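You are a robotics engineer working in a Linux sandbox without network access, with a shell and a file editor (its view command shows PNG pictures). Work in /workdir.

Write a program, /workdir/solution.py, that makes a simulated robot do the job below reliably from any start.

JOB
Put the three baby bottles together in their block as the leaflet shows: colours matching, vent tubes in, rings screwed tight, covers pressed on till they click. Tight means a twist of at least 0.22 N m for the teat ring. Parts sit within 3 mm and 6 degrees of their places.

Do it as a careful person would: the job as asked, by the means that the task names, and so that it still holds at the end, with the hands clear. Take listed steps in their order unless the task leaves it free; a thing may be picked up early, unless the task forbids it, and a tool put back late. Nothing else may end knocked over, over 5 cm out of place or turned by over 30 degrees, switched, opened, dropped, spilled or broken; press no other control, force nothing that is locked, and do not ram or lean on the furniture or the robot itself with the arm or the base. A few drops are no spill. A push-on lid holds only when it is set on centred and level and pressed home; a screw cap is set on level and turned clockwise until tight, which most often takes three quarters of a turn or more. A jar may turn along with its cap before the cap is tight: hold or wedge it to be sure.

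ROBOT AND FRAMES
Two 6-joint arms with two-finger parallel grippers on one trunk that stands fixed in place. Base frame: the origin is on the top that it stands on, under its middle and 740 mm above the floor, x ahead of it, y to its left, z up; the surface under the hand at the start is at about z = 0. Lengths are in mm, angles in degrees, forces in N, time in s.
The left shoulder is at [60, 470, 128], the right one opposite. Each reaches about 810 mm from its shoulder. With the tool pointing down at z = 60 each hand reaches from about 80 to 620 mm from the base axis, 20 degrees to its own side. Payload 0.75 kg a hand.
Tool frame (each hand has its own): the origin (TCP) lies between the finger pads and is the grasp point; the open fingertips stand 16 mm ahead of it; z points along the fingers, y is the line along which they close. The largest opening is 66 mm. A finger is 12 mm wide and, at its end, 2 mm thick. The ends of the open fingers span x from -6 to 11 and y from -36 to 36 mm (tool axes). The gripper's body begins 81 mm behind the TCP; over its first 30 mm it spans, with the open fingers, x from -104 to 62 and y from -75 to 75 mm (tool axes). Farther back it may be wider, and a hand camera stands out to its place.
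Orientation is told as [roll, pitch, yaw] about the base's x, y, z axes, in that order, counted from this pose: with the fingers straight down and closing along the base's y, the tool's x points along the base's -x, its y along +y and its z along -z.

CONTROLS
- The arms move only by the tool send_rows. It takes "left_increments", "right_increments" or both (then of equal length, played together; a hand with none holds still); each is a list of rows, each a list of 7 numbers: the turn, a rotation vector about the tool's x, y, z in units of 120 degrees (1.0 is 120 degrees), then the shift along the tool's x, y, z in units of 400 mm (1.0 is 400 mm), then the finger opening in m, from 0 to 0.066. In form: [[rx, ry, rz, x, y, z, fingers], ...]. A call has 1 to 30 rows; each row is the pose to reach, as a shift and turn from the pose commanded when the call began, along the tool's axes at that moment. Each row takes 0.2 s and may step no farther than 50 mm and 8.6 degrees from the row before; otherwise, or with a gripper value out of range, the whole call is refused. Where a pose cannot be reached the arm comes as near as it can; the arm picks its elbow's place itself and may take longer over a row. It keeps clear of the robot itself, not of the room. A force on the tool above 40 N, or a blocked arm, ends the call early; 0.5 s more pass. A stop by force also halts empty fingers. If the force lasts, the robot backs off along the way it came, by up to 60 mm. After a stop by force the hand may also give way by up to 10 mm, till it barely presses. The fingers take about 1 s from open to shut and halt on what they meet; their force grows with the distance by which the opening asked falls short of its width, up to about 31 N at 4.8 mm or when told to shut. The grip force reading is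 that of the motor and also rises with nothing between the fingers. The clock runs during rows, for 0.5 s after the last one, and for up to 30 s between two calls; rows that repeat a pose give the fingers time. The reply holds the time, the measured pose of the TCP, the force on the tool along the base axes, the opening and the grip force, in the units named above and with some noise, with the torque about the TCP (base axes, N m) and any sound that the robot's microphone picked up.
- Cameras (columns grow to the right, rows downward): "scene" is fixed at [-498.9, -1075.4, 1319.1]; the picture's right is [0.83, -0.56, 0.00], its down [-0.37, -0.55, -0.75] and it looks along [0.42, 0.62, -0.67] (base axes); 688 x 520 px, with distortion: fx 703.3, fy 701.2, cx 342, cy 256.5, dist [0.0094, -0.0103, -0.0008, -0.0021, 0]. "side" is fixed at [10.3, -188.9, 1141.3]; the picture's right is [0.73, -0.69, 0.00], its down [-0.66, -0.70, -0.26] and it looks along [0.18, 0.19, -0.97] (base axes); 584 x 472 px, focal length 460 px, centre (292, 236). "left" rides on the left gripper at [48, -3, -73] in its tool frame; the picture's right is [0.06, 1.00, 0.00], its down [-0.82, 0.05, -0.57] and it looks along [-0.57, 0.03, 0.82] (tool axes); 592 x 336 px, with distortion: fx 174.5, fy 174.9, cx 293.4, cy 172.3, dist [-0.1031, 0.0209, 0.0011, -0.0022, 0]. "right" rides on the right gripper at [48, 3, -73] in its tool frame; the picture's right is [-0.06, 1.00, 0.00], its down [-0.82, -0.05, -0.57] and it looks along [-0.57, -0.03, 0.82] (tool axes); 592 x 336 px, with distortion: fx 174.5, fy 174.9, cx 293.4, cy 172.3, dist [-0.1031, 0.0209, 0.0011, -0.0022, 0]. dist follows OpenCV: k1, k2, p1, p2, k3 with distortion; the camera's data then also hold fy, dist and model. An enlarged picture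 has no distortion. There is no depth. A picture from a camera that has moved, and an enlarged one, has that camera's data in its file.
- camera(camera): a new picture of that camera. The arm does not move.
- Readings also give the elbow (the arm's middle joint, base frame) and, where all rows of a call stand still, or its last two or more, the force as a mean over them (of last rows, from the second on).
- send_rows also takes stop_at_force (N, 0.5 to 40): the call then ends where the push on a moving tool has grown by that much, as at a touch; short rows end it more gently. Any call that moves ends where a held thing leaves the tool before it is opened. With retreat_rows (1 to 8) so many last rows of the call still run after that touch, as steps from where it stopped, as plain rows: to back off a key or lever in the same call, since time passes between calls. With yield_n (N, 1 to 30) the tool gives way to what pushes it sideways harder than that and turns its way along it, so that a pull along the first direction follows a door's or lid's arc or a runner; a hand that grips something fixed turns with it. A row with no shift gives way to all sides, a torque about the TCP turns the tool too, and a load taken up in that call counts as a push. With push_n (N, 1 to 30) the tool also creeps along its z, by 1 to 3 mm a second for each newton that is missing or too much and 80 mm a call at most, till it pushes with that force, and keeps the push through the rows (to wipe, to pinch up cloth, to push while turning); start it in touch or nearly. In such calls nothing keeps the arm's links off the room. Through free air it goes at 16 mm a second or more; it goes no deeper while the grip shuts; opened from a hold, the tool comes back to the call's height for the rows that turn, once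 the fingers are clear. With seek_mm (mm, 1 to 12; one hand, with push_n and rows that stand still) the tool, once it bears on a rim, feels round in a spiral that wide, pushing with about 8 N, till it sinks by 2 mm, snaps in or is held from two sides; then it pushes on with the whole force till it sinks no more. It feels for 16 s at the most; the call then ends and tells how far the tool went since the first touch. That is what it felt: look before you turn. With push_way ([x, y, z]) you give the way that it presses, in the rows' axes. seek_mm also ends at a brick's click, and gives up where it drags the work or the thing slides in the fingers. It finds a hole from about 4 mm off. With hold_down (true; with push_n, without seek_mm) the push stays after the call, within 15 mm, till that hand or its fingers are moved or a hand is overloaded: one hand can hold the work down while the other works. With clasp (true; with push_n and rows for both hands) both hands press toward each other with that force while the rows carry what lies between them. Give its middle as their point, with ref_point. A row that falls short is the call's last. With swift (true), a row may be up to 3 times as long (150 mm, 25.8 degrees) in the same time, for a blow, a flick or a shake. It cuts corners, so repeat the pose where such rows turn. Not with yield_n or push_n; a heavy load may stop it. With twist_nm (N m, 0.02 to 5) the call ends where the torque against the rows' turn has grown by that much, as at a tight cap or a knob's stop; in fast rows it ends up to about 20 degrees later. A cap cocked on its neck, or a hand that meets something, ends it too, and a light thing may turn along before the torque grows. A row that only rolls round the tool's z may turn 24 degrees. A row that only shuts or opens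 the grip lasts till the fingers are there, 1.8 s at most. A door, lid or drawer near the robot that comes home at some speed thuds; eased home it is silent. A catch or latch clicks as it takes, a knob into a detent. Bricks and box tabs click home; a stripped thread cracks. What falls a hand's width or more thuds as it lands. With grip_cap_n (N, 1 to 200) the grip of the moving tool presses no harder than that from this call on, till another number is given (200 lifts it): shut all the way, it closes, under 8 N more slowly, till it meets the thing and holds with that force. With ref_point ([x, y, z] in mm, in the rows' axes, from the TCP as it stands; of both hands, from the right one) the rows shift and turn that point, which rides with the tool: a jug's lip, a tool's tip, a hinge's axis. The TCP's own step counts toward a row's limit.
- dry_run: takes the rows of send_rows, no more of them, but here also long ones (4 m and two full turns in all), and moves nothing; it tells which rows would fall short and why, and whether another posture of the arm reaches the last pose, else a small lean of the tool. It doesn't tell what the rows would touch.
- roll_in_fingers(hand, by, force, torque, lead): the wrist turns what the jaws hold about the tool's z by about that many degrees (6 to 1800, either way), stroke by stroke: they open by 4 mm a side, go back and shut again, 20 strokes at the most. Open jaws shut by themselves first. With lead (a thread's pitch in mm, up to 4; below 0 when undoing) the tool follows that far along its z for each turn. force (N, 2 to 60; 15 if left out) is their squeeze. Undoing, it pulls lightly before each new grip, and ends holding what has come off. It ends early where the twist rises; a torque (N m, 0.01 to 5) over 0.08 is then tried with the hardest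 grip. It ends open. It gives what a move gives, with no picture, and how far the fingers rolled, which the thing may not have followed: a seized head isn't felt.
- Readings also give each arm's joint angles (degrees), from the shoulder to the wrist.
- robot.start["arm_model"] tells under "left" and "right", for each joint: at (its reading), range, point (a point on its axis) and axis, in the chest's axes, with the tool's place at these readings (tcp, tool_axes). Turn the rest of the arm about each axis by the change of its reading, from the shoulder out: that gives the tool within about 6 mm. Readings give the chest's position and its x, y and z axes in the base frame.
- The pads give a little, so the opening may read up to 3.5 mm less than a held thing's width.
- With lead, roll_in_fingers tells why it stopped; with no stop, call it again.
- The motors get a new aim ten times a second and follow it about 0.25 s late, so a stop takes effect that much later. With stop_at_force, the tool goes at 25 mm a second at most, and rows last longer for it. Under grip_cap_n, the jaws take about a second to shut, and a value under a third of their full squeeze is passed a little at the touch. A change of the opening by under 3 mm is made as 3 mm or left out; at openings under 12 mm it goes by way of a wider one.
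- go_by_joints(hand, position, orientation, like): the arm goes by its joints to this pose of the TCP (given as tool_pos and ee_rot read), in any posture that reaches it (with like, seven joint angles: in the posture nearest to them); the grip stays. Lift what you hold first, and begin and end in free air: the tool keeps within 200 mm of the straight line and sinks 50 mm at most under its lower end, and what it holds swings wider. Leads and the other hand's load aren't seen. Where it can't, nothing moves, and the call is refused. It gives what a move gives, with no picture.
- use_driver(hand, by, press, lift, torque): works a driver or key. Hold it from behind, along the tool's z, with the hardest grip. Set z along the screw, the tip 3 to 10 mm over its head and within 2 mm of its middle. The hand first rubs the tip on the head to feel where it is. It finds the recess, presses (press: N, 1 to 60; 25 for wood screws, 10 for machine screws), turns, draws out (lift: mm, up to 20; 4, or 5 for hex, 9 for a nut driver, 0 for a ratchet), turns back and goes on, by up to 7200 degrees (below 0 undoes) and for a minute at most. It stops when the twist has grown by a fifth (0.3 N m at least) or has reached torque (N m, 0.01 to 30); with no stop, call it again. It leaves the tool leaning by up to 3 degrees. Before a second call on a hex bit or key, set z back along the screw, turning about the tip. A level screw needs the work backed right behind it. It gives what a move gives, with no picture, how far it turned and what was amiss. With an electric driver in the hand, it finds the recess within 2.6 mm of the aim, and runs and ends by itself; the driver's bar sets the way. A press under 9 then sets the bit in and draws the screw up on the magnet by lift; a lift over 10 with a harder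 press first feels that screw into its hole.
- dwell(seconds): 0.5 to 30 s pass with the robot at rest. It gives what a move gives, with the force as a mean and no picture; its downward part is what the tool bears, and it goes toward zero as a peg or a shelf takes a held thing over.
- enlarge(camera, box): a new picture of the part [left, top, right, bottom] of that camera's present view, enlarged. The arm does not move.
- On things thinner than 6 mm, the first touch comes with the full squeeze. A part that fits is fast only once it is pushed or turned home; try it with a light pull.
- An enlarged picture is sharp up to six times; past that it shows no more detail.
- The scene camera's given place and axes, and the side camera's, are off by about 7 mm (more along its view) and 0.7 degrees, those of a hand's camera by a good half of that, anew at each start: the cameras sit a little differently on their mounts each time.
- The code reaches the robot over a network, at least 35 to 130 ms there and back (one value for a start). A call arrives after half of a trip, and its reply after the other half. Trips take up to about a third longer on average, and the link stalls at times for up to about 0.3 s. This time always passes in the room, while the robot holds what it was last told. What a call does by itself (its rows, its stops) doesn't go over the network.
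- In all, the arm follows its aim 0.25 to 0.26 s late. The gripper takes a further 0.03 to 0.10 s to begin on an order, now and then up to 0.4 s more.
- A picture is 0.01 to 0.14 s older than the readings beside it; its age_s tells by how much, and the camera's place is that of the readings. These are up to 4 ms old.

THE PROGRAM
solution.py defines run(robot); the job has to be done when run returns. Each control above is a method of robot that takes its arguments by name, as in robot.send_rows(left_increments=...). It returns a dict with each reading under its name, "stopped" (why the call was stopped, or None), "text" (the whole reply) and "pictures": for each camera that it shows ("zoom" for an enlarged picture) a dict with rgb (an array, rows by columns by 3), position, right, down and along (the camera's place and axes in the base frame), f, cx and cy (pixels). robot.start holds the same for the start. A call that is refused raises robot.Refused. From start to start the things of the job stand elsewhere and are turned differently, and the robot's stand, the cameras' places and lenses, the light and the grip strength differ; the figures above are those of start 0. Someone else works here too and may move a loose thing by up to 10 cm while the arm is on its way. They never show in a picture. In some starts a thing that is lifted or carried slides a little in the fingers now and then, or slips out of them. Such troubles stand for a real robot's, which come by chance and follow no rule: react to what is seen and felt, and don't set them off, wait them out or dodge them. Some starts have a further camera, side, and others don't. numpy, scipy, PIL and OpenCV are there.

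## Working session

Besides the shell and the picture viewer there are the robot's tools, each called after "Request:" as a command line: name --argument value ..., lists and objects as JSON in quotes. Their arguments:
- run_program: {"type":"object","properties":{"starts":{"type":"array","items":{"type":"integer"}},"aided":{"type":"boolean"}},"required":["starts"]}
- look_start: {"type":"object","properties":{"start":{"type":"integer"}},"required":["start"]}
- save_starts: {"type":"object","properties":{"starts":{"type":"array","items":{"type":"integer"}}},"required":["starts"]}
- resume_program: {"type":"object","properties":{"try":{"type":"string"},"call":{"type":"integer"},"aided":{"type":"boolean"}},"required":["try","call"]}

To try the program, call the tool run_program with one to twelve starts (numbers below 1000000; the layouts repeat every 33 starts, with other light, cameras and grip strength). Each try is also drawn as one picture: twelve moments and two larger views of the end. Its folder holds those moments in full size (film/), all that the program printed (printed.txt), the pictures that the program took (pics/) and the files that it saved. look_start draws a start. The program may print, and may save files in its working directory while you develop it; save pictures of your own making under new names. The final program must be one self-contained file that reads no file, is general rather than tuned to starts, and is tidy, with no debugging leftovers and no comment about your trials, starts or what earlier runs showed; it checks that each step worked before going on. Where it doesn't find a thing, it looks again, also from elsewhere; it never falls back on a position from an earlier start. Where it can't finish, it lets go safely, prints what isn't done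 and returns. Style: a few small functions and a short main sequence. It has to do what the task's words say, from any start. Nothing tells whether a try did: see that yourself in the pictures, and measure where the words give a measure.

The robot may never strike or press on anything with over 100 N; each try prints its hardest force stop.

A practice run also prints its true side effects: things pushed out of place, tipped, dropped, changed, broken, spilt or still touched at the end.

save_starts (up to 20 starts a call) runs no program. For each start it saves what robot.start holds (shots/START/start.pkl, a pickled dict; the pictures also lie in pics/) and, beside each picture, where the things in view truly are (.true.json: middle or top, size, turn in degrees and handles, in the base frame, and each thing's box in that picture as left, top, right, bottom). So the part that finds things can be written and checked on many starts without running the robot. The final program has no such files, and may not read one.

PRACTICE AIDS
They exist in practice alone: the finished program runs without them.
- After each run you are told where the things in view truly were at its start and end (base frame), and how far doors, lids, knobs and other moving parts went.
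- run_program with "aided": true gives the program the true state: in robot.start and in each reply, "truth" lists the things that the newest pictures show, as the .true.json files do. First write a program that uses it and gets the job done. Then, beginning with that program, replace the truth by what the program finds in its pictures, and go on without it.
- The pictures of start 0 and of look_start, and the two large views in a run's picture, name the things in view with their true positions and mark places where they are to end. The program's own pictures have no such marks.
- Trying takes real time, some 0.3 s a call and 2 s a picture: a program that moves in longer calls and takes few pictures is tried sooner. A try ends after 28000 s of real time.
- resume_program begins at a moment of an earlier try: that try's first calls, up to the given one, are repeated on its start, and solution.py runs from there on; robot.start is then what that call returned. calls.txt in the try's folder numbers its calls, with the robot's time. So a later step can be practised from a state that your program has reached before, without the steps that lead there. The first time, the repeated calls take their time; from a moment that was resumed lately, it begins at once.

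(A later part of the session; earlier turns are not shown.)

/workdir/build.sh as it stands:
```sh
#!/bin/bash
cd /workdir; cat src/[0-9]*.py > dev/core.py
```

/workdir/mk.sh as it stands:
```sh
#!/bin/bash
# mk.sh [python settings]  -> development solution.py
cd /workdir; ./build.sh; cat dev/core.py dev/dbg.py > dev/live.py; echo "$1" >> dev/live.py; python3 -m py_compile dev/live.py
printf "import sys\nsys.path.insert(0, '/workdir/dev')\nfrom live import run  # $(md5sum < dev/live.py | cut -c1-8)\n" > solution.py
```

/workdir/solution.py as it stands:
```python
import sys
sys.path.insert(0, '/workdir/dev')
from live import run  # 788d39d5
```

```bash
cd /workdir; cat src/60_skills.py src/70_main.py
```

```text
# ---------------------------------------------------------------- picking and placing

class Hold:
    """A way to hold a part: the fingertips' height on it, its width there, the opening before and the squeeze."""

    def __init__(self, tips, width, opening, squeeze, leans=range(-60, 61, 10)):
        self.width, self.opening, self.squeeze = width, opening, squeeze
        self.grips = np.array([grip(tips, lean) for lean in leans])


ACROSS = (-110, -90, -70, 70, 90, 110)
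HOLDS = dict(bottle=[Hold(96, 37, 58, 200, range(-30, 61, 10))], ring=[Hold(4, 49.5, 66, 200)], cover=[Hold(14, 48, 66, 16)],
             tube=[Hold(77.5, 14, 27, 18)] + [Hold(z, 7.6, 24, 18, ACROSS) for z in (12, 30, 48)])
# How a part goes onto its seat: the seat's height in the holder, the height on the part of what has to line up,
# the heights over the seat at which the hand pauses to look, and the steps down: each with the height that
# is aimed at and the height above which a rim has stopped the part.
SEATS = dict(bottle=(8, 0, (50, 28), [(18.5, 20.5), (13.5, 15.3), (-1.5, 5)]), tube=(41.5, 70.5, (90, 2.2), []),
             ring=(105.5, 0, (45, 15), [(5.7, 7.6), (1.2, 3.3), (-1.5, 3.3)]), cover=(11, 0, (60, 14), [(2, 5), (-1, 5)]))
ON_TABLE = (50, 9), [(-2, np.inf)]
HOPS = np.vstack([0 * UP, circle(1.6, 0, 6), circle(3.1, 0, 9)])
PEEKS = np.vstack([0 * UP] + [circle(radius, z, 8) for radius in (35, 60) for z in (0, 25)])


def sight(scene, arm, thing):
    """Looks at a thing that the hand works on, and makes sure that it shows."""
    scene.look(arm)
    if not thing.seen:
        scene.doubt(thing)
        raise Trouble('a %s is not where it was' % thing.kind)


def check_load(scene, arm):
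    """Makes sure that the held part is still there, and sees how it sits in the fingers."""
    if arm.gap < 3:
        raise Trouble('a %s has slipped' % arm.held.kind)
    scene.shake(arm.held, .3)
    return scene.look(arm)


def near(arm, T):
    off = step_between(arm.tool.pose(), T)
    return norm(off[:3]) < 7 and norm(off[3:]) < 2.5


def reach_for(scene, arm, thing, tool, opening):
    """Brings the open fingers round a thing, to a tool pose that keeps to it as its estimate improves."""
    before = thing.pose()
    target = lambda back: like(before, thing.pose()) @ inv(before) @ tool @ pose(-back * UP)
    arm.opening = opening
    scene.go(arm, target(HOVER))
    sight(scene, arm, thing)
    if not near(arm, target(HOVER)):
        arm.glide(target(HOVER))
        sight(scene, arm, thing)
    others = scene.obstacles(thing)
    if clearance(arm, arm.joints(np.array([target(back) for back in (30, 12, 0)])), others, opening)[0].min() < 0:
        raise Trouble('a %s is hemmed in' % thing.kind)
    arm.glide(target(22))
    sight(scene, arm, thing)
    arm.home_in(target(0), PINCH, 2.2)


def pick(scene, arm, thing, hold, tool, lift):
    reach_for(scene, arm, thing, tool, hold.opening)
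    thing.handled = True
    arm.shut(hold.squeeze)
    if not hold.width - 4.5 < arm.gap < hold.width + 2.5:
        scene.shake(thing, 2)
        scene.doubt(thing)
        raise Trouble('the fingers missed a %s' % thing.kind)
    scene.grasp(arm, thing)
    arm.heard = ''
    arm.glide(shifted(arm.tool.pose(), lift))
    check_load(scene, arm)


def peek(scene, arm, view, holder, spot):
    """Looks at a spot on the holder, from a little aside if the load hides it in this view."""
    load, now = arm.held, arm.tool.pose()
    rims = circle(27, 0, 16) + spot - PEEKS[:, None]
    shown = [sample(view.open, view.project(rim)) * ~blocks_view(load.kind, load.pose(), rim, view.eye) for rim in rims]
    q = arm.joints(shifted(now, [PEEKS / 2, PEEKS]))
    room = clearance(arm, q, scene.obstacles(), arm.gap, load)[0].min(0)
    best = np.argmin(strain(q[1]) + crowding(room) + norm(PEEKS) / 40 - 10 * np.mean(shown, 1))
    if best:
        arm.glide(shifted(now, PEEKS[best]))
    for thing in scene.things:
        if thing is holder or thing.parent is holder is not scene.block:
            scene.shake(thing, 6 if thing.kind == 'tube' else 1.5)
    check_load(scene, arm)
    if scene.block.shown > .18 and not (holder.seen or scene.block.seen):
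        sight(scene, arm, scene.block)


def feel_down(scene, arm, T, point, height, limit):
    """Lowers the load to this height over a tool pose, hopping round on a rim that stops it above the limit.

    Tells at what shift it got past.
    """
    for aside in HOPS:
        levels = np.r_[np.arange(arm.miss(T, point)[2] + 1.9, height, -2.5), height]
        path = [shifted(arm.tool.pose(), 1.9 * UP)] * 2 + [shifted(T, aside + z * UP) for z in (levels[0], *levels)]
        arm.follow(arm.joints(np.array(path)), True)
        if arm.miss(T, point)[2] < limit:
            return aside
        check_level(scene, arm)
    raise Trouble('a %s does not go onto its seat' % arm.held.kind)


def check_level(scene, arm):
    check_load(scene, arm)
    if tilt(arm.held.pose()) > 5.5:
        raise Trouble('a %s has tipped in the fingers' % arm.held.kind)


def flange_lead(scene, holder):
    """The shift that centres a ring over the flange of a tube that lies askew on the neck of this bottle."""
    offsets = [(carry(tube.pose(), 70.5 * UP) - carry(holder.pose(), 112 * UP)) * (1, 1, 0)
               for tube in scene.parts('tube') if holder and tube.parent is holder]
    return sum((offset * ramp(norm(offset), 0, 2.5) for offset in offsets), 0 * UP)


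def put(scene, arm, holder, seat, tool):
    """Sets the held part down on a seat in the holder's frame, or on the table, and lets go."""
    thing = arm.held
    mate, (high, low), steps = SEATS[thing.kind][1:] if holder else (MIDDLE[thing.kind], *ON_TABLE)
    goal = lambda: holder.pose() @ seat if holder else seat
    target = lambda height: shifted(like(thing.pose(), goal()) @ inv(thing.local), height * UP)
    point = lambda: carry(thing.local, mate * UP)
    scene.go(arm, shifted(tool, high * UP))
    view = check_load(scene, arm)
    if holder:
        peek(scene, arm, view, holder, carry(goal(), mate * UP))
    if tilt(inv(tool) @ target(0)) > 14:
        raise Trouble('a %s has turned in the fingers' % thing.kind)
    if not near(arm, target(high)):
        arm.glide(target(high))
    arm.glide(target(low))
    check_load(scene, arm)
    arm.home_in(target(low), point(), 1.5 if steps else 1.1)
    T, lead = target(0), flange_lead(scene, holder)
    for step in steps:
        T, lead = shifted(T, feel_down(scene, arm, shifted(T, lead), point(), *step)), 0 * UP
    if holder and steps:
        check_level(scene, arm)
    let_go(scene, arm, holder)
    sight(scene, arm, thing)


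def let_go(scene, arm, holder=None):
    """Opens the fingers and draws them back."""
    if arm.held:
        scene.release(arm, holder)
    arm.open_to(min(arm.gap + 16, OPEN))
    arm.glide(arm.tool.pose() @ pose(-HOVER * UP))


class Errand:
    """Taking one part to a seat: in one grasp, or else with a stop on the table."""
    STOPOVER = 9

    def __init__(self, scene, thing, holder):
        self.scene, self.thing, self.holder = scene, thing, holder
        x = scene.pocket(thing.colour) if holder is scene.block else 0
        self.seat, self.holds = pose((x, 0, SEATS[thing.kind][0])), HOLDS[thing.kind]
        self.goal, self.obstacles = holder.pose() @ self.seat, scene.obstacles(thing)
        self.rise = SEATS[thing.kind][2][0] * UP
        self.lift = self.rise if thing.parent else 55 * way_out(thing.kind, thing.pose(), self.obstacles)

    def costs(self, T, lift):
        """The cost of meeting the part at T, for each arm and grip."""
        return np.array([np.concatenate([visits(arm, T, hold.grips, lift, hold.opening, self.obstacles)[0].min(1)
                                         for hold in self.holds]) for arm in self.scene.arms])

    def first(self):
        return self.costs(self.thing.pose(), self.lift)

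    def last(self):
        return self.costs(self.goal, self.rise)

    def stopovers(self):
        """Poses on the table: each with the costs of meeting the part there and of taking it on from there."""
        lying = self.thing.kind == 'tube'
        rests = spin(2, np.arange(0, 360, 60)) @ resting('tube', RESTS['tube'][1]) if lying else [np.eye(4)]
        poses = [shifted(rest, spot) for spot in free_spots(self.obstacles, 6 if lying else 12) for rest in rests]
        there = [self.costs(T, ON_TABLE[0][0] * UP) for T in poses]
        return [(T, costs, (costs + self.last).min() + self.STOPOVER) for T, costs in zip(poses, there)]

    def fetch(self):
        """Picks the part up with the arm and grasp that make the whole errand easiest, and returns that arm."""
        total = self.first + self.last
        if total.min() > self.first.min() + self.last.min() + self.STOPOVER:
            total = np.min([total] + [self.first + costs + rest for _, costs, rest in self.stopovers], 0)
        if not np.isfinite(total.min()):
            self.scene.doubt(self.thing)
            raise Trouble('a %s cannot be grasped' % self.thing.kind)
        side, index = np.unravel_index(np.argmin(total), total.shape)
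        arm, (hold, chosen) = self.scene.arms[side], [(hold, g) for hold in self.holds for g in hold.grips][index]
        costs, tools = visits(arm, self.thing.pose(), chosen[None], self.lift, hold.opening, self.obstacles)
        self.thing.holder, self.thing.seat = self.holder, self.seat
        pick(self.scene, arm, self.thing, hold, tools[0, np.argmin(costs)], self.lift)
        return arm

    def deliver(self, arm, aside=False):
        """Puts the held part on its seat if this grasp allows it, else aside on the table."""
        def option(holder, seat, T, lift, rest):
            costs, tools = visits(arm, T, inv(self.thing.local)[None], lift, arm.gap + 16, self.obstacles)
            costs = costs[0] + (np.nan_to_num(arm.joints(tools[0])[:, 5] - arm.q[5]) / 200) ** 2
            return costs.min() + rest, holder, seat, tools[0, np.argmin(costs)]

        options = [option(self.holder, self.seat, self.goal, self.rise, np.inf if aside else 0)]
        if options[0][0] > 2 * self.STOPOVER:
            options += [option(None, T, T, ON_TABLE[0][0] * UP, min(rest, 99)) for T, _, rest in self.stopovers]
        cost, *where = min(options, key=lambda option: option[0])
        if not np.isfinite(cost):
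            raise Trouble('there is nowhere to put a %s' % self.thing.kind)
        put(self.scene, arm, *where)

    def done(self):
        """Whether the part sits squarely on its seat."""
        thing, mate = self.thing, SEATS[self.thing.kind][1] * UP
        if thing.parent is not self.holder:
            return False
        off = inv(self.seat) @ thing.local
        if (carry(off, mate) - mate)[2] > 4 or tilt(off) > 5:
            return False
        if thing.kind in ('bottle', 'tube'):
            self.scene.settle(thing, self.seat, 1.5 if thing.kind == 'bottle' else 20)
        return norm((thing.local - self.seat)[:2, 3]) < (3.2 if thing.kind == 'tube' else 4)


def install(scene, thing, holder):
    """Takes a part to its seat on the holder."""
    for _ in range(4):
        errand = Errand(scene, thing, holder)
        if errand.done():
            return
        errand.deliver(next((arm for arm in scene.arms if arm.held is thing), None) or errand.fetch())
    raise Trouble('a %s does not sit right' % thing.kind)


# ---------------------------------------------------------------- screwing and pressing

TIGHT_HEIGHT, TIGHT_TWIST, FULL_TURN = 100.5, .25, 640


def stroke_for(scene, ring):
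    """The arm, grip, first tool pose and angle of the longest clockwise stroke on a ring."""
    options = []
    for arm, lean in itertools.product(scene.arms, (0, -8, 8, -16, 16, -26, 26)):
        held = grip(14.5, lean, (.5, 0, 13))
        costs, tools = (a[0, ::-1] for a in visits(arm, aligned(ring.pose(), UP), held[None], 0 * UP, 58,
                                                   scene.obstacles(ring)))
        q = arm.joints(tools)
        onward = (costs < 30) & np.roll(costs < 30, -1) & (np.abs(np.roll(q, -1, 0) - q).max(1) < 30)
        steps = [np.argmin(np.r_[np.roll(onward, -i), False]) for i in range(len(q))]
        first = np.argmax(steps)
        if steps[first] >= 4:
            merit = min(steps[first], 20) - abs(lean) - np.median(np.roll(costs, -first)[:steps[first]])
            options.append((merit - arm.parked, arm, held, tools[first], 10 * steps[first]))
    if not options:
        raise Trouble('a ring is out of reach')
    return max(options, key=lambda option: option[0])[1:]


def swing(T, held, angle, pace):
    """Tool poses that turn clockwise from T about the axis of what the tool grips."""
    return T @ inv(held) @ spin(2, -np.linspace(0, angle, int(angle / pace) + 2)) @ held


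def grip_ledge(arm):
    """Shuts the fingers on the narrow upper part of a ring, so that their tips stand just over its wide part."""
    for _ in range(3):
        arm.shut(200)
        if 39 < arm.gap < 45.5:
            return
        rise = 3 if arm.gap > 42 else -3
        arm.open_to(58)
        arm.glide(shifted(arm.tool.pose(), rise * UP))
    raise Trouble('the fingers missed a ring')


def stroke(arm, held, angle, firm):
    """Turns a ring once and goes back. The push on it wedges the bottle. Tells whether it resisted the twist."""
    grip_ledge(arm)
    start, force = arm.tool.pose(), 35 if firm else 18
    arm.press(force)
    path = joints_for(swing(frames(arm.q)[6], held, angle, 2 if firm else 7)[1:])
    stopped = arm.press(force, path, **(dict(twist_nm=TIGHT_TWIST) if firm else {}))
    arm.press(0)
    arm.open_to(58)
    start[2, 3] = arm.tool.place()[2] + .5
    arm.fly(arm.joints(swing(start, held, 0 if stopped and firm else angle, 20)[::-1]))
    arm.home_in(start, PINCH, 1.6)
    return 'torque' in (stopped or '')


def screw(scene, ring):
    """Turns a ring down its thread, and on till it has twice withstood the twist of a tight one."""
    if not ring.turned:
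        scene.settle(ring, ring.seat, 1)
    arm, held, tool, span = stroke_for(scene, ring)
    reach_for(scene, arm, ring, tool, 58)
    while ring.turned < FULL_TURN:
        angle = min(span, FULL_TURN - ring.turned)
        ring.turned += angle
        stroke(arm, held, angle, False)
    withstood = 0
    for _ in range(8):
        withstood += withstood < 2 and stroke(arm, held, min(span, 60), True)
    scene.expect(ring, ring.parent, like(ring.local, pose((TIGHT_HEIGHT + 1.5) * UP)), [.7, .7, 3, 2, 2, 1])
    let_go(scene, arm)
    sight(scene, arm, ring)
    if withstood < 2 or ring.local[2, 3] > TIGHT_HEIGHT + 3 or tilt(ring.local) > 5:
        raise Trouble('a ring is not tight')
    scene.settle(ring, pose(TIGHT_HEIGHT * UP), .4)


def click_on(scene, cover):
    """Presses on a cover with the shut fingertips, harder and harder, till it clicks."""
    grips = np.array([grip(53, lean, (3.2, 0, FINGERTIP)) for lean in range(-30, 31, 10)])
    options = [(*visits(arm, cover.pose(), grips, 0 * UP, 0, scene.obstacles(cover)), arm) for arm in scene.arms]
    costs, tools, arm = min(options, key=lambda option: option[0].min() + 2 * option[2].parked)
    clicked = lambda: any('snap' in each.heard for each in scene.arms)
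    reach_for(scene, arm, cover, tools[np.unravel_index(np.argmin(costs), costs.shape)], 0)
    arm.follow(arm.line(shifted(arm.tool.pose(), -10 * UP), 2.5), True)
    for force in (16, 25, 34):
        if not clicked():
            arm.press(force)
    arm.press(0)
    let_go(scene, arm)
    scene.shake(cover, 1)
    sight(scene, arm, cover)
    if not clicked():
        raise Trouble('a cover does not click on')
    scene.settle(cover, cover.seat, .4)


# ---------------------------------------------------------------- the job

HOLDERS = dict(bottle='block', tube='bottle', ring='bottle', cover='ring')
FASTENINGS = dict(ring=screw, cover=click_on)


def choose(scene, kind):
    """The part of this kind to do next, and its holder: the one that has been begun, or else the easiest."""
    parts = [part for part in scene.parts(kind) if not part.fitted]
    for part in parts:
        if part.handled:
            return part, part.holder
    taken = [part.holder for part in scene.parts(kind) if part.fitted]
    holders = [scene.block] * 3 if kind == 'bottle' else [h for h in scene.parts(HOLDERS[kind]) if h not in taken]
    errands = [Errand(scene, part, holder) for part, holder in zip(parts, holders)]
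    costs = np.array([[min((a.first + b.last).min(), 30) for b in errands] for a in errands])
    each = range(len(parts))
    orders = [each] if kind in ('bottle', 'ring') else itertools.permutations(each)
    order = min(orders, key=lambda order: costs[each, order].sum())
    first = np.argmin(costs[each, order])
    return parts[first], holders[order[first]]


def fit_next(scene, kind):
    locate(scene)
    part, holder = choose(scene, kind)
    install(scene, part, holder)
    if kind in FASTENINGS:
        FASTENINGS[kind](scene, part)
    part.fitted = True
    for arm in scene.arms:
        arm.heard = ''


def recover(scene):
    """Gets the hands clear after a step has failed, and notes what has slipped out of them."""
    for arm in scene.arms:
        if arm.held and arm.gap < 3:
            scene.lose(arm.held)
            arm.held = None
        if not arm.parked:
            with contextlib.suppress(Trouble):
                arm.press(0)
                if arm.held:
                    arm.glide(shifted(arm.tool.pose(), 30 * UP))
                else:
                    let_go(scene, arm)


def insist(scene, kind):
    """Fits one more part of a kind, in several tries if need be."""
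    for tries_left in range(7, -1, -1):
        try:
            return fit_next(scene, kind)
        except Trouble as trouble:
            recover(scene)
            if isinstance(trouble, Missing) or not tries_left:
                raise


def withdraw(scene):
    """Sets down what a hand still holds, and takes both hands out of the way."""
    for arm in scene.arms:
        with contextlib.suppress(Trouble):
            if arm.held:
                Errand(scene, arm.held, arm.held.holder).deliver(arm, aside=True)
        with contextlib.suppress(Trouble):
            if not arm.parked:
                scene.park(arm)


def run(robot):
    scene = Scene(robot)
    try:
        for kind in ('bottle', 'tube', 'ring', 'cover'):
            for _ in COLOURS:
                insist(scene, kind)
    except Trouble as trouble:
        print('Stopped, because %s.' % trouble)
        print('Not fitted:', ', '.join(part.colour + ' ' + part.kind for part in scene.things[3:] if not part.fitted))
    withdraw(scene)
```

```bash
cd /workdir; cat src/50_scene.py
```

```text
# ---------------------------------------------------------------- the scene

# The spread of a thing that has just been found, and the play of a thing, by how it rests.
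FLAT, ANYHOW = [40, 40, .3, .1, .1, 20], [40, 40, 5, 5, 5, 20]
SLIDING, TUMBLING, SEATED = np.array([(2, 2, 0, 0, 0, 1), (2, 2, 1.5, 1.5, 1.5, 1), (.5, .5, 0, 0, 0, 0)])
GRIPPED = np.array([1.5, .5, 1.5, 1, 2.5, 1])
SURE = 2


class Scene:
    """The arms, and all that is known about the things on the table."""

    def __init__(self, robot):
        self.robot, self.belief = robot, Belief()
        self.arms = [Arm(robot, self.belief, side) for side in ('left', 'right')]
        kinds = ([('block', 'wood'), ('stand', 'white'), ('leaflet', 'white')]
                 + [(kind, colour) for kind in ('bottle', 'ring') for colour in COLOURS]
                 + [('tube', 'blue'), ('cover', 'white')] * 3)
        self.things = [Thing(self.belief, kind, colour) for kind, colour in kinds]
        self.block, self.stand, self.leaflet = self.things[:3]
        self.sought, self.marks = list(self.things), np.zeros((len(POCKETS), len(COLOURS)))

    def parts(self, kind):
        return [thing for thing in self.things if thing.kind == kind]

    def lose(self, thing):
        thing.attach(None, thing.pose(), ANYHOW)
        thing.credit = 0

    def doubt(self, thing):
        """Marks a thing to be looked at again."""
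        thing.credit = min(thing.credit, 1)

    def shake(self, thing, amount):
        self.belief.loosen(thing.slot, amount * thing.play)

    def grasp(self, arm, thing):
        """Notes that the fingers have shut on a part, which centres it between them."""
        local = inv(arm.tool.pose()) @ thing.pose()
        local = aligned(local, unit(local[:3, 2] * (1, 0, 1)))
        local[1, 3] = 0
        thing.attach(arm.tool, local, [1, .3, 1, .5, 1.5, .5])
        arm.held, thing.play, thing.credit = thing, GRIPPED, SURE + 1

    def expect(self, thing, parent, local, sigma):
        thing.attach(parent, local, sigma)
        thing.play = TUMBLING

    def release(self, arm, holder):
        thing, arm.held = arm.held, None
        local = inv(holder.pose()) @ thing.pose() if holder else thing.pose()
        self.expect(thing, holder, local, [1.5, 1.5, 2, 2, 2, 2])

    def settle(self, thing, seat, slack):
        """Notes that a part rests level on its seat, about this near to its middle."""
        self.belief.observe(thing, thing.parent, like(thing.local, seat), np.diag([1 / slack] * 2 + [5, 8, 8, 0]))
        thing.play = SEATED

    def others(self, *left_out):
        return [(thing.kind, thing.pose()) for thing in self.things if thing.known() and thing not in left_out]

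    def obstacles(self, *left_out):
        fixed = [('mast', pose((-10, 0, 0)))] + [('shoulder', arm.origin) for arm in self.arms]
        return fixed + self.others(*left_out, *[arm.held for arm in self.arms])

    def look(self, arm, box=None, wanted=()):
        """Takes a picture, follows the known things in it and searches it for the wanted ones."""
        reply = self.robot.enlarge(camera=arm.side, box=box) if box else self.robot.camera(camera=arm.side)
        view = View(reply['pictures']['zoom' if box else arm.side], arm.camera, arm.gains)
        if not arm.held and not box:
            arm.fingers.gap = arm.gap
            fit = Fit(view, arm.fingers, arm.fingers.pose(), self.belief.spread(arm.fingers, arm.camera), [])
            if fit.share > .5:
                self.accept(view, arm.fingers, fit)
        view.cover_fingers(arm.tool.pose(), arm.gap)
        for thing in self.things:
            thing.shown, thing.seen = 0, False
        near = [thing for thing in self.things if thing.known() and norm(thing.place() - view.eye) < 650]
        if np.trace(self.belief.spread(arm.camera)[3:, 3:]) > 1.5:
            near.sort(key=lambda thing: -self.fit(view, thing).worth(thing))
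        for thing in filter(Thing.known, near):
            self.follow(view, thing)
        self.discover(view, [thing for thing in wanted if not thing.credit])
        if self.block.seen and not any(bottle.handled for bottle in self.parts('bottle')):
            self.read_marks(view)
        return view

    def accept(self, view, thing, fit):
        self.belief.observe(thing, view.camera, fit.seen, fit.root)
        view.update()
        thing.seen = True

    def fit(self, view, thing, plays=1):
        spread = self.belief.spread(thing, view.camera) + np.diag((plays * thing.play + [.7, .7, .7, .3, .3, .3]) ** 2)
        return Fit(view, thing, thing.pose(), spread, self.others(thing))

    def follow(self, view, thing):
        """Fits a thing near where it is believed to be, or else a little farther off, and keeps count of its credit."""
        self.shake(thing, .05)
        fit, convincing = self.fit(view, thing), thing.convincing
        away, overhead = norm(view.eye - thing.place()), unit(view.eye - thing.place())[2] > .6
        if fit.share < convincing and fit.shown > .4 and away < 280:
            wide = max([self.fit(view, thing, 4)] + self.swivelled(view, thing), key=lambda other: other.share)
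            if wide.share > max(.92 * convincing, fit.share + .12):
                if tilt(inv(wide.guess) @ fit.guess) > 5:
                    thing.attach(thing.parent, inv(thing.outer()) @ wide.guess, 3 * GRIPPED)
                fit = wide
        thing.shown = fit.shown
        enough = convincing * (.7 if thing.parent else .75 if thing.credit >= SURE else .92)
        if fit.share > enough and fit.met > 12 and fit.stretch < 5:
            surprise = self.belief.surprise(thing, view.camera, fit.seen, fit.root)
            if surprise > 4 and (overhead or thing.credit < SURE):
                self.shake(thing, 2)
                surprise = self.belief.surprise(thing, view.camera, fit.seen, fit.root)
            fit.root /= max(surprise / 3.5, 1) ** 2
            self.accept(view, thing, fit)
            if norm(view.eye - thing.seen_from) > 60 and fit.shown > .45:
                thing.credit, thing.seen_from = min(thing.credit + 1, SURE + 1), view.eye
        elif fit.shown > .55 and overhead and (view.focal[0] > .75 * away or fit.share < .68 * convincing):
            if not thing.parent or thing.credit < SURE:
                thing.credit -= 1
                if not thing.credit:
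                    self.lose(thing)

    def swivelled(self, view, thing):
        """Fits of a held part at the angles by which it may have turned between the pads."""
        if not any(arm.held is thing and arm.camera is view.camera for arm in self.arms):
            return []
        guesses = thing.outer() @ pose(PINCH) @ spin(1, [-48, -32, -16, 16, 32, 48]) @ pose(-PINCH) @ thing.local
        fits = [Fit(view, thing, guess, np.diag([4, 4, 4, 5, 5, 5]) ** 2, self.others(thing)) for guess in guesses]
        return [fit for fit in fits if fit.shown > .4]

    def discover(self, view, wanted):
        """Searches a picture for things whose places are unknown."""
        hopeless = set()
        for thing in wanted:
            if thing.handled and self.find_on_seat(view, thing) or (thing.kind, thing.colour) in hopeless:
                continue
            leans = RESTS[thing.kind] if thing.handled or thing.kind == 'tube' else [0]
            riders = [(part.kind, inv(thing.pose()) @ part.pose()) for part in self.things if part.rides_on(thing)]
            fit = search(view, thing, self.others(), leans, riders)
            if fit:
                thing.attach(None, fit.guess, ANYHOW if len(leans) > 1 else FLAT)
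                thing.credit, thing.seen_from, thing.play = 1, view.eye, TUMBLING if len(leans) > 1 else SLIDING
                self.accept(view, thing, fit)
            else:
                hopeless.add((thing.kind, thing.colour))

    def find_on_seat(self, view, thing):
        """Whether a part that was lost near its seat shows on it, if only askew."""
        guess = thing.holder.pose() @ thing.seat @ pose(4 * UP)
        if not thing.holder.known() or norm(thing.place() - guess[:3, 3]) > 80:
            return False
        fit = Fit(view, thing, guess, np.diag([5, 5, 6, 8, 8, 1]) ** 2, self.others())
        if fit.share > .9 * thing.convincing and fit.shown > .5 and fit.stretch < 4:
            self.expect(thing, thing.holder, inv(thing.holder.pose()) @ guess, ANYHOW)
            thing.credit, thing.seen_from = 1, view.eye
            self.accept(view, thing, fit)
        return thing.seen

    def read_marks(self, view):
        """Adds up which colours show on the block's top beside each pocket."""
        for votes, x in zip(self.marks, POCKETS):
            points = carry(self.block.pose(), [(x + dx, y, 30) for dx in range(-20, 21, 5) for y in (-37, 37)])
            for kind, T in self.others(self.block):
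                points = points[~blocks_view(kind, T, points, view.eye)]
            pixels = view.project(points)
            votes += [sample(view.share(colour) * view.open, pixels).sum() for colour in COLOURS]

    def pocket(self, colour):
        """Where the pocket that is marked with this colour lies along the block."""
        order = max(itertools.permutations(range(3)), key=lambda order: self.marks[order, range(3)].sum())
        return POCKETS[order[COLOURS.index(colour)]]

    def go(self, arm, T):
        """Takes a hand to a pose by a free way, with the other arm parked."""
        for other in self.arms:
            if other is not arm and not other.parked:
                self.park(other)
        self.travel(arm, T)

    def travel(self, arm, T):
        arm.parked = False
        ceiling = 135 if self.leaflet.credit else 280
        for _ in range(2):
            arm.fly(route(arm, T, self.obstacles(), ceiling))
            if norm(arm.miss(T)) < 14:
                return
        raise Trouble('the %s arm did not get there' % arm.side)

    def park(self, arm):
        self.travel(arm, pose(arm.origin[:3, 3] + (210, 0, 190)) @ DOWN)
        arm.parked = True


# ---------------------------------------------------------------- looking round

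ZOOMS = ([40, 0, 336, 168], [256, 0, 552, 168])
SPOTS = ((230, 60), (380, 260), (470, 480), (250, 520), (130, 290))


class Missing(Trouble):
    """Something is nowhere to be found."""


def inspect(scene, spot, turn=0, height=310, arms=None):
    """Looks at a spot from above, with the arm that does so most easily, and searches for what is missing."""
    def stance(arm):
        x, y = spot[:2] - arm.origin[:2, 3]
        return (*vantage(arm, spot, np.arctan2(y, x) / DEG + turn, height, scene.obstacles()), arm)

    cost, T, arm = min(map(stance, arms or scene.arms), key=lambda option: option[0] + option[2].parked)
    if np.isfinite(cost):
        scene.go(arm, T)
        for box in (None, *ZOOMS):
            scene.look(arm, box, scene.sought)


def survey(scene, turn):
    """Looks all over the table, for as long as something is missing."""
    for arm, side in zip(scene.arms, (1, -1)):
        for x, y in SPOTS:
            if not all(thing.credit for thing in scene.sought):
                inspect(scene, np.array([x, side * y, 0.]), turn * side, arms=[arm])


def confirm(scene, turn):
    """Looks at the last known place of each thing that is in doubt."""
    for thing in scene.sought:
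        if thing.credit < SURE and thing.seen_from.any():
            inspect(scene, carry(thing.pose(), MIDDLE[thing.kind] * UP) * (1, 1, 0), turn, 310 if thing.parent else 270)


def locate(scene):
    """Makes sure of the place of every thing, by looking from more and more sides."""
    for turn in (0, 70, -70, 140, -140):
        confirm(scene, turn + 45)
        confirm(scene, turn - 45)
        survey(scene, turn)
        if all(thing.credit >= SURE for thing in scene.sought):
            return
        for thing in scene.sought:
            if thing.credit < SURE:
                thing.convincing = max(.94 * thing.convincing, .8 * CONVINCING[thing.kind])
        if turn:
            scene.sought = [thing for thing in scene.sought if thing.credit or thing.kind not in ('stand', 'leaflet')]
    missing = {thing.kind for thing in scene.sought if not thing.credit}
    if missing:
        raise Missing('a %s is nowhere to be seen' % ' and a '.join(missing))
    for thing in scene.sought:
        thing.credit = max(thing.credit, SURE)
```

```bash
cd /workdir; for d in runs/028_* runs/027_* runs/026_*; do echo $d; ls -l --time-style=full-iso $d | awk '{print $6,$7,$9}' | sort | sed -n '2p;$p'; done; cat dev/dbg.py
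```

```text
runs/028_start0
1970-01-01 00:00:00.000000000 calls.txt
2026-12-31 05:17:03.219466363 film
runs/028_start1
1970-01-01 00:00:00.000000000 calls.txt
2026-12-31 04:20:13.383341736 film
runs/028_start16
1970-01-01 00:00:00.000000000 calls.txt
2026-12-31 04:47:27.787401473 film
runs/028_start32
1970-01-01 00:00:00.000000000 calls.txt
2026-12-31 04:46:22.559399089 film
runs/027_start0
1970-01-01 00:00:00.000000000 calls.txt
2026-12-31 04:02:58.403303909 film
runs/027_start3
1970-01-01 00:00:00.000000000 calls.txt
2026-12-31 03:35:18.239243231 film
runs/027_start5
1970-01-01 00:00:00.000000000 calls.txt
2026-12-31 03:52:22.863280680 film
runs/026_start0
1970-01-01 00:00:00.000000000 calls.txt
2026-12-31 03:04:09.339174924 film


# ================================================================ development harness
import time, traceback, pickle, os, sys
np.set_printoptions(precision=1, suppress=True, linewidth=220)
NAMES={'tube stand':'stand','bottle leaflet':'leaflet','bottle block':'block','vented bottle':'bottle','teat ring':'ring','teat cover':'cover','vent tube':'tube'}
MID=dict(stand=42,leaflet=0,block=15,bottle=56,ring=26.5,cover=24.5,tube=42.5)
class D: depth=0; n=0; clock=0; truth=[]; fits=[]; scene=None; log=None; step=0; rec=[]; quiet=False; t0=time.time(); troubles=[]; events=[]; inside=0
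def log(*a): print('#%d %.0fs'%(D.n,D.clock)+'  '*D.depth,*a,file=D.log,flush=True)
def name(x):
    if isinstance(x,Thing): return '%s%s'%(x.kind,x.colour[0].upper() if x.kind in('bottle','ring') else D.scene.parts(x.kind).index(x) if x.kind in('tube','cover') else '')
    if isinstance(x,Arm): return x.side
    if isinstance(x,np.ndarray): return str(x[:3,3])+'t%.0f'%tilt(x@DOWN if x[2,2]<0 else x) if x.shape==(4,4) else str(x) if x.size<7 else ''
    if isinstance(x,(int,float,str)): return str(x)
    if callable(x): return x.__name__
    return ''
class Wrap:
    def __init__(s,robot): s.robot=robot; s.start=robot.start; s.Refused=robot.Refused; D.truth=robot.start.get('truth',[])
    def __getstate__(s): return {}
    def __getattr__(s,nm):
        if nm.startswith('__') or nm=='robot': raise AttributeError
        def f(**k):
            if D.n>=CAP: raise SystemError('call cap')
            r=getattr(s.robot,nm)(**k); D.n+=1; D.clock=r.get('clock',D.clock); D.last=r
            D.rec.append((nm,k,{a:(b if a!='pictures' else {c:{e:g for e,g in d.items() if e!='rgb'} for c,d in b.items()}) for a,b in r.items()}))
            if r.get('truth'): D.truth=r['truth']
            if nm=='send_rows':
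                side='left' if 'left_increments' in k else 'right'
                extra=[l for l in r['text'].split('\n') if (not l.startswith(('clock','left','right','chest')) or 'out of reach' in l) and l.strip()]
                log('. %s%d p%s F%s Tz%.2f gap%.1f'%(side[0],len(k[side+'_increments']),np.array(r[side+'_tool_pos']),np.round(r[side+'_wrist_force']).astype(int),r[side+'_torque'][2],r[side+'_finger_gap']),{a:b for a,b in k.items() if 'incr' not in a} or '',' | '.join(extra)[:200])
            return r
        return f
def truth_list(truth):
    out=[]
    for t in truth:
        if t['name'] not in NAMES: continue
        k=NAMES[t['name']]; c=np.array(t['centre'],float)
        if k=='leaflet': c=carry(pose(c*[1,1,0],(0,0,t['yaw'])),(0,-96.5,0))
        out.append((k,c,t))
    return out
def err(t):
    c=carry(t.pose(),(0,0,MID[t.kind])); L=[u for u in truth_list(D.truth) if u[0]==t.kind]
    if not L: return ''
    u=min(L,key=lambda u:norm(u[1]-c)); return ' e%s t%.0f/%d'%(np.round(c-u[1]).astype(int),tilt(t.pose()),u[2]['tilt'])
def overlay(view,fits,k=1.5):
    im=np.clip(view.image[:,:,::-1],0,255)*(.6+.4*view.open[:,:,None]); im=cv2.resize(im.astype(np.uint8),None,fx=k,fy=k,interpolation=cv2.INTER_CUBIC)
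    for th,f in fits:
        if hasattr(f.edges,'weight'):
            for u,w in zip(f.edges.pixels,f.edges.weight): cv2.circle(im,tuple(np.int32(((u+.5)*k-.5)*16)),13,((0,255,255) if th.seen else (255,128,0)) if w>.4 else (0,0,255),-1,cv2.LINE_AA,4)
            if th.kind!='fingers': cv2.putText(im,'%s %.2f'%(name(th),f.share),tuple(np.int32(f.edges.pixels.max(0)*k)),0,.38,(255,255,0),1)
    cv2.putText(im,'#%d'%D.n,(4,16),0,.55,(255,255,255),2)
    return im
def traced(fn):
    @functools.wraps(fn)
    def g(*a,**k):
        log('>',fn.__name__,' '.join(filter(None,map(name,a)))); D.depth+=1
        try: r=fn(*a,**k)
        except Trouble as e:
            if not hasattr(e,'told'): e.told=True; log('!! TROUBLE',e); D.troubles.append('#%d %s'%(D.n,e))
            raise
        finally: D.depth-=1
        if isinstance(r,(bool,np.bool_)): log('<',r)
        return r
    return g
def patch():
    G=globals()
    for nm in TRACE:
        if '.' in nm: c,m=nm.split('.'); hasattr(G[c],m) and setattr(G[c],m,traced(getattr(G[c],m)))
        elif nm in G: G[nm]=traced(G[nm])
    fit0,accept0,look0,trim0,insist0,init0=Scene.fit,Scene.accept,Scene.look,Arm.home_in,insist,Scene.__init__
    def init(s,*a): D.scene=s; init0(s,*a)
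    def fit(s,view,thing,*a,**k): f=fit0(s,view,thing,*a,**k); D.fits[thing]=f; return f
    def accept(s,view,thing,f): D.fits[thing]=f; accept0(s,view,thing,f)
    def look(s,arm,*a,**k):
        D.fits={}; before={t:t.credit for t in s.things}; v=look0(s,arm,*a,**k); cv2.imwrite('o%04d.jpg'%D.n,overlay(v,D.fits.items()),[1,88]); out=[]
        for t,f in D.fits.items():
            if t.kind=='fingers': continue
            near=norm((t.place()-carry(arm.tool.pose(),(0,0,20)))[:2])<75 or t is arm.held; changed=bool(before[t])!=bool(t.credit) or t.credit<before[t]
            if near or changed:
                L=inv(arm.tool.pose())@t.pose() if t is arm.held else t.local if t.parent else t.pose()
                out.append('%s%s%s %.2f v%.1f s%.1f %s%s%s'%('' if t.seen else '-',name(t),'(c%d>%d)'%(before[t],t.credit) if changed else '',f.share,f.shown,getattr(f,'stretch',0),L[:3,3],' ax%s'%(L[:2,2]/DEG) if t.parent else '',err(t)))
        log('look',arm.side[0],'; '.join(out)); return v
    def trim(s,T,point,*a):
        m0=s.miss(T,point); trim0(s,T,point,*a); log('home',m0,'->',s.miss(T,point))
    feel0,let0=feel_down,let_go
    def low(scene,arm,T,point,*a):
        f0=arm.follow
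        def f(*b): f0(*b); log('   at',arm.miss(T,point),'aim',a[0])
        arm.follow=f
        try: return feel0(scene,arm,T,point,*a)
        finally: del arm.follow
    def let(scene,arm,holder=None):
        if arm.held: log('LOWER',name(arm.held),'[]',True)
        return let0(scene,arm,holder)
    G['feel_down'],G['let_go']=low,let
    def ins(scene,step,*a):
        if D.step<SKIP: D.step+=1; return
        pickle.dump(scene,open('ck%d.pkl'%D.step,'wb')); log('=== step',D.step,step,'real %.0f'%(time.time()-D.t0)); D.step+=1
        if D.step>STOP: raise Trouble('stop')
        return insist0(scene,step,*a)
    def flags():
        S=D.scene; return [(t.handled,S.things.index(t.holder) if t.holder else None,t.seat,t.play,t.fitted,t in S.sought) for t in S.things]
    def event(cls,m):
        f0=getattr(cls,m)
        def f(s,*a):
            code=lambda x:('T',D.scene.things.index(x)) if isinstance(x,Thing) else ('A',D.scene.arms.index(x)) if isinstance(x,Arm) else ('L',len(x)) if m=='look' and isinstance(x,list) and isinstance(x[0],Thing) else ('V',x)
            top=not D.inside; D.inside+=1
            if top and hasattr(D.scene,'things'): D.events.append((D.n,m,[('A',D.scene.arms.index(s))] if cls is Arm else [code(x) for x in a],flags() if m=='look' else None))
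            try: return f0(s,*a)
            finally: D.inside-=1
        setattr(cls,m,f)
    Scene.fit,Scene.accept,Scene.look,Arm.home_in,G['insist'],Scene.__init__=fit,accept,look,trim,ins,init
    event(Arm,'take')
    for m in 'look lose doubt expect shake grasp release settle'.split(): event(Scene,m)
TRACE='peek sight check_load reach_for pick put let_go install stroke screw click_on recover inspect Scene.park Scene.travel Scene.lose fit_next withdraw'.split()
real_run=run; SKIP=0; STOP=99; CAP=1000; RESUME=None
def run(robot):
    D.log=open('log.txt','w'); patch(); w=Wrap(robot)
    if RESUME:
        class U(pickle.Unpickler):
            def find_class(s,m,n): return globals()[n] if n in globals() and not m.startswith('numpy') else super().find_class(m,n)
        S=D.scene=U(open(RESUME,'rb')).load(); S.robot=w
        for a in S.arms: a.robot=w
        Scene.__new__=lambda c,*a:S; Scene.__init__=lambda *a:None
    try: real_run(w)
    except Exception: log(traceback.format_exc()); print(traceback.format_exc()[-500:])
    finally:
        pickle.dump((robot.start,D.rec,D.events),open('rec.pkl','wb'))
        print('calls %d clock %.0f real %.0f steps %d troubles %d'%(D.n,D.clock,time.time()-D.t0,D.step,len(D.troubles)),'; '.join(D.troubles)[:300])
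```

```bash
cd /workdir; ./mk.sh "CAP=900"; cp dev/live.py solution.py; python3 -m py_compile solution.py; wc solution.py
```

```text
 1837 10956 88713 solution.py
```

Request:
run_program --starts '[33,34,49]' --aided true

```text
start 33: the program ran to its end; ended at 0 s after 0 calls; force stops 0; side effects: none; picture: runs/029_start33/film.png
truly, at the start (base frame, mm): bottle block middle [163.0, 148.0, 15.0], turned -105.0 degrees; vented bottle middle [247.0, 561.0, 56.0], turned -42.0 degrees; vent tube middle [475.0, 453.0, 43.0], turned 106.0 degrees; vented bottle middle [300.0, 356.0, 56.0], turned 87.0 degrees; vent tube middle [504.0, 371.0, 43.0], turned 109.0 degrees; vented bottle middle [298.0, 153.0, 56.0], turned 23.0 degrees; vent tube middle [193.0, 452.0, 12.0], turned 3.0 degrees; teat ring middle [142.0, -305.0, 27.0], turned 116.0 degrees; teat cover middle [306.0, 34.0, 25.0], turned -129.0 degrees; teat ring middle [149.0, -198.0, 27.0], turned 139.0 degrees; teat cover middle [375.0, -170.0, 25.0], turned 53.0 degrees; teat ring middle [379.0, 181.0, 27.0], turned 176.0 degrees; teat cover middle [294.0, -383.0, 25.0], turned 172.0 degrees; tube stand middle [420.0, 444.0, 42.0], turned -96.0 degrees; bottle leaflet middle [586.0, 87.0, 133.0], turned -83.0 degrees
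truly, at the end (base frame, mm): bottle block middle [163.0, 148.0, 15.0], turned -105.0 degrees; vented bottle middle [247.0, 561.0, 56.0], turned -42.0 degrees; vent tube middle [475.0, 453.0, 43.0], turned 106.0 degrees; vented bottle middle [300.0, 356.0, 56.0], turned 87.0 degrees; vent tube middle [504.0, 371.0, 43.0], turned 109.0 degrees; vented bottle middle [298.0, 153.0, 56.0], turned 23.0 degrees; vent tube middle [193.0, 452.0, 12.0], turned 3.0 degrees; teat ring middle [142.0, -305.0, 27.0], turned 116.0 degrees; teat cover middle [306.0, 34.0, 25.0], turned -129.0 degrees; teat ring middle [149.0, -198.0, 27.0], turned 139.0 degrees; teat cover middle [375.0, -170.0, 25.0], turned 53.0 degrees; teat ring middle [379.0, 181.0, 27.0], turned 176.0 degrees; teat cover middle [294.0, -383.0, 25.0], turned 172.0 degrees; tube stand middle [420.0, 444.0, 42.0], turned -96.0 degrees; bottle leaflet middle [586.0, 87.0, 133.0], turned -83.0 degrees
t call last):
  File "solution.py", line 1832, in run
    try: real_run(w)
         ~~~~~~~~^^^
  File "solution.py", line 1703, in run
    insist(scene, kind)
    ~~~~~~^^^^^^^^^^^^^
  File "solution.py", line 1805, in ins
    pickle.dump(scene,open('ck%d.pkl'%D.step,'wb')); log('=== step',D.step,step,'real %.0f'%(time.time()-D.t0)); D.step+=1
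    ~~~~~~~~~~~^^^^^^^^^^^^^^^^^^^^^^^^^^^^^^^^^^^^
_pickle.PicklingError: Can't pickle <class '<run_path>.Scene'>: import of module '<run_path>' failed

calls 0 clock 0 real 0 steps 0 troubles 0

start 34: the program ran to its end; ended at 0 s after 0 calls; force stops 0; side effects: none; picture: runs/029_start34/film.png
truly, at the start (base frame, mm): bottle block middle [291.0, -128.0, 15.0], turned -176.0 degrees; vented bottle middle [500.0, 386.0, 56.0], turned -179.0 degrees; vent tube middle [397.0, 103.0, 43.0], turned -24.0 degrees; vented bottle middle [249.0, 312.0, 56.0], turned -62.0 degrees; vent tube middle [423.0, 338.0, 16.0], turned 126.0 degrees; vented bottle middle [168.0, 216.0, 56.0], turned -77.0 degrees; vent tube middle [297.0, 52.0, 43.0], turned 124.0 degrees; teat ring middle [325.0, -279.0, 27.0], turned 94.0 degrees; teat cover middle [419.0, -285.0, 25.0], turned 64.0 degrees; teat ring middle [237.0, -379.0, 27.0], turned -69.0 degrees; teat cover middle [542.0, -422.0, 25.0], turned 127.0 degrees; teat ring middle [196.0, 71.0, 27.0], turned -144.0 degrees; teat cover middle [341.0, -564.0, 25.0], turned 75.0 degrees; bottle leaflet middle [600.0, -57.0, 133.0], turned -93.0 degrees; tube stand middle [409.0, 264.0, 42.0], turned -89.0 degrees
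truly, at the end (base frame, mm): bottle block middle [291.0, -128.0, 15.0], turned -176.0 degrees; vented bottle middle [500.0, 386.0, 56.0], turned -179.0 degrees; vent tube middle [397.0, 103.0, 43.0], turned -24.0 degrees; vented bottle middle [249.0, 312.0, 56.0], turned -62.0 degrees; vent tube middle [423.0, 338.0, 16.0], turned 126.0 degrees; vented bottle middle [168.0, 216.0, 56.0], turned -77.0 degrees; vent tube middle [297.0, 52.0, 43.0], turned 124.0 degrees; teat ring middle [325.0, -279.0, 27.0], turned 94.0 degrees; teat cover middle [419.0, -285.0, 25.0], turned 64.0 degrees; teat ring middle [237.0, -379.0, 27.0], turned -69.0 degrees; teat cover middle [542.0, -422.0, 25.0], turned 127.0 degrees; teat ring middle [196.0, 71.0, 27.0], turned -144.0 degrees; teat cover middle [341.0, -564.0, 25.0], turned 75.0 degrees; bottle leaflet middle [600.0, -57.0, 133.0], turned -93.0 degrees; tube stand middle [409.0, 264.0, 42.0], turned -89.0 degrees
t call last):
  File "solution.py", line 1832, in run
    try: real_run(w)
         ~~~~~~~~^^^
  File "solution.py", line 1703, in run
    insist(scene, kind)
    ~~~~~~^^^^^^^^^^^^^
  File "solution.py", line 1805, in ins
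    pickle.dump(scene,open('ck%d.pkl'%D.step,'wb')); log('=== step',D.step,step,'real %.0f'%(time.time()-D.t0)); D.step+=1
    ~~~~~~~~~~~^^^^^^^^^^^^^^^^^^^^^^^^^^^^^^^^^^^^
_pickle.PicklingError: Can't pickle <class '<run_path>.Scene'>: import of module '<run_path>' failed

calls 0 clock 0 real 0 steps 0 troubles 0

start 49: the program ran to its end; ended at 0 s after 0 calls; force stops 0; side effects: none; picture: runs/029_start49/film.png
truly, at the start (base frame, mm): bottle block middle [234.0, 10.0, 15.0], turned -80.0 degrees; vented bottle middle [306.0, 472.0, 56.0], turned 156.0 degrees; vent tube middle [408.0, 387.0, 14.0], turned 162.0 degrees; vented bottle middle [399.0, 26.0, 56.0], turned -49.0 degrees; vent tube middle [184.0, 395.0, 43.0], turned -54.0 degrees; vented bottle middle [291.0, 321.0, 56.0], turned 7.0 degrees; vent tube middle [467.0, 348.0, 43.0], turned -41.0 degrees; teat ring middle [155.0, -368.0, 27.0], turned -173.0 degrees; teat cover middle [162.0, -208.0, 25.0], turned -98.0 degrees; teat ring middle [400.0, -399.0, 27.0], turned 92.0 degrees; teat cover middle [269.0, -208.0, 25.0], turned -160.0 degrees; teat ring middle [375.0, -256.0, 27.0], turned 172.0 degrees; teat cover middle [272.0, -393.0, 25.0], turned 28.0 degrees; bottle leaflet middle [602.0, 78.0, 133.0], turned -90.0 degrees; tube stand middle [404.0, 308.0, 42.0], turned -81.0 degrees
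truly, at the end (base frame, mm): bottle block middle [234.0, 10.0, 15.0], turned -80.0 degrees; vented bottle middle [306.0, 472.0, 56.0], turned 156.0 degrees; vent tube middle [408.0, 387.0, 14.0], turned 162.0 degrees; vented bottle middle [399.0, 26.0, 56.0], turned -49.0 degrees; vent tube middle [184.0, 395.0, 43.0], turned -54.0 degrees; vented bottle middle [291.0, 321.0, 56.0], turned 7.0 degrees; vent tube middle [467.0, 348.0, 43.0], turned -41.0 degrees; teat ring middle [155.0, -368.0, 27.0], turned -173.0 degrees; teat cover middle [162.0, -208.0, 25.0], turned -98.0 degrees; teat ring middle [400.0, -399.0, 27.0], turned 92.0 degrees; teat cover middle [269.0, -208.0, 25.0], turned -160.0 degrees; teat ring middle [375.0, -256.0, 27.0], turned 172.0 degrees; teat cover middle [272.0, -393.0, 25.0], turned 28.0 degrees; bottle leaflet middle [602.0, 78.0, 133.0], turned -90.0 degrees; tube stand middle [404.0, 308.0, 42.0], turned -81.0 degrees
t call last):
  File "solution.py", line 1832, in run
    try: real_run(w)
         ~~~~~~~~^^^
  File "solution.py", line 1703, in run
    insist(scene, kind)
    ~~~~~~^^^^^^^^^^^^^
  File "solution.py", line 1805, in ins
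    pickle.dump(scene,open('ck%d.pkl'%D.step,'wb')); log('=== step',D.step,step,'real %.0f'%(time.time()-D.t0)); D.step+=1
    ~~~~~~~~~~~^^^^^^^^^^^^^^^^^^^^^^^^^^^^^^^^^^^^
_pickle.PicklingError: Can't pickle <class '<run_path>.Scene'>: import of module '<run_path>' failed

calls 0 clock 0 real 0 steps 0 troubles 0
```

```bash
cd /workdir; ./mk.sh "CAP=900"; cat solution.py
```

```text
import sys
sys.path.insert(0, '/workdir/dev')
from live import run  # 04ac6af1
```

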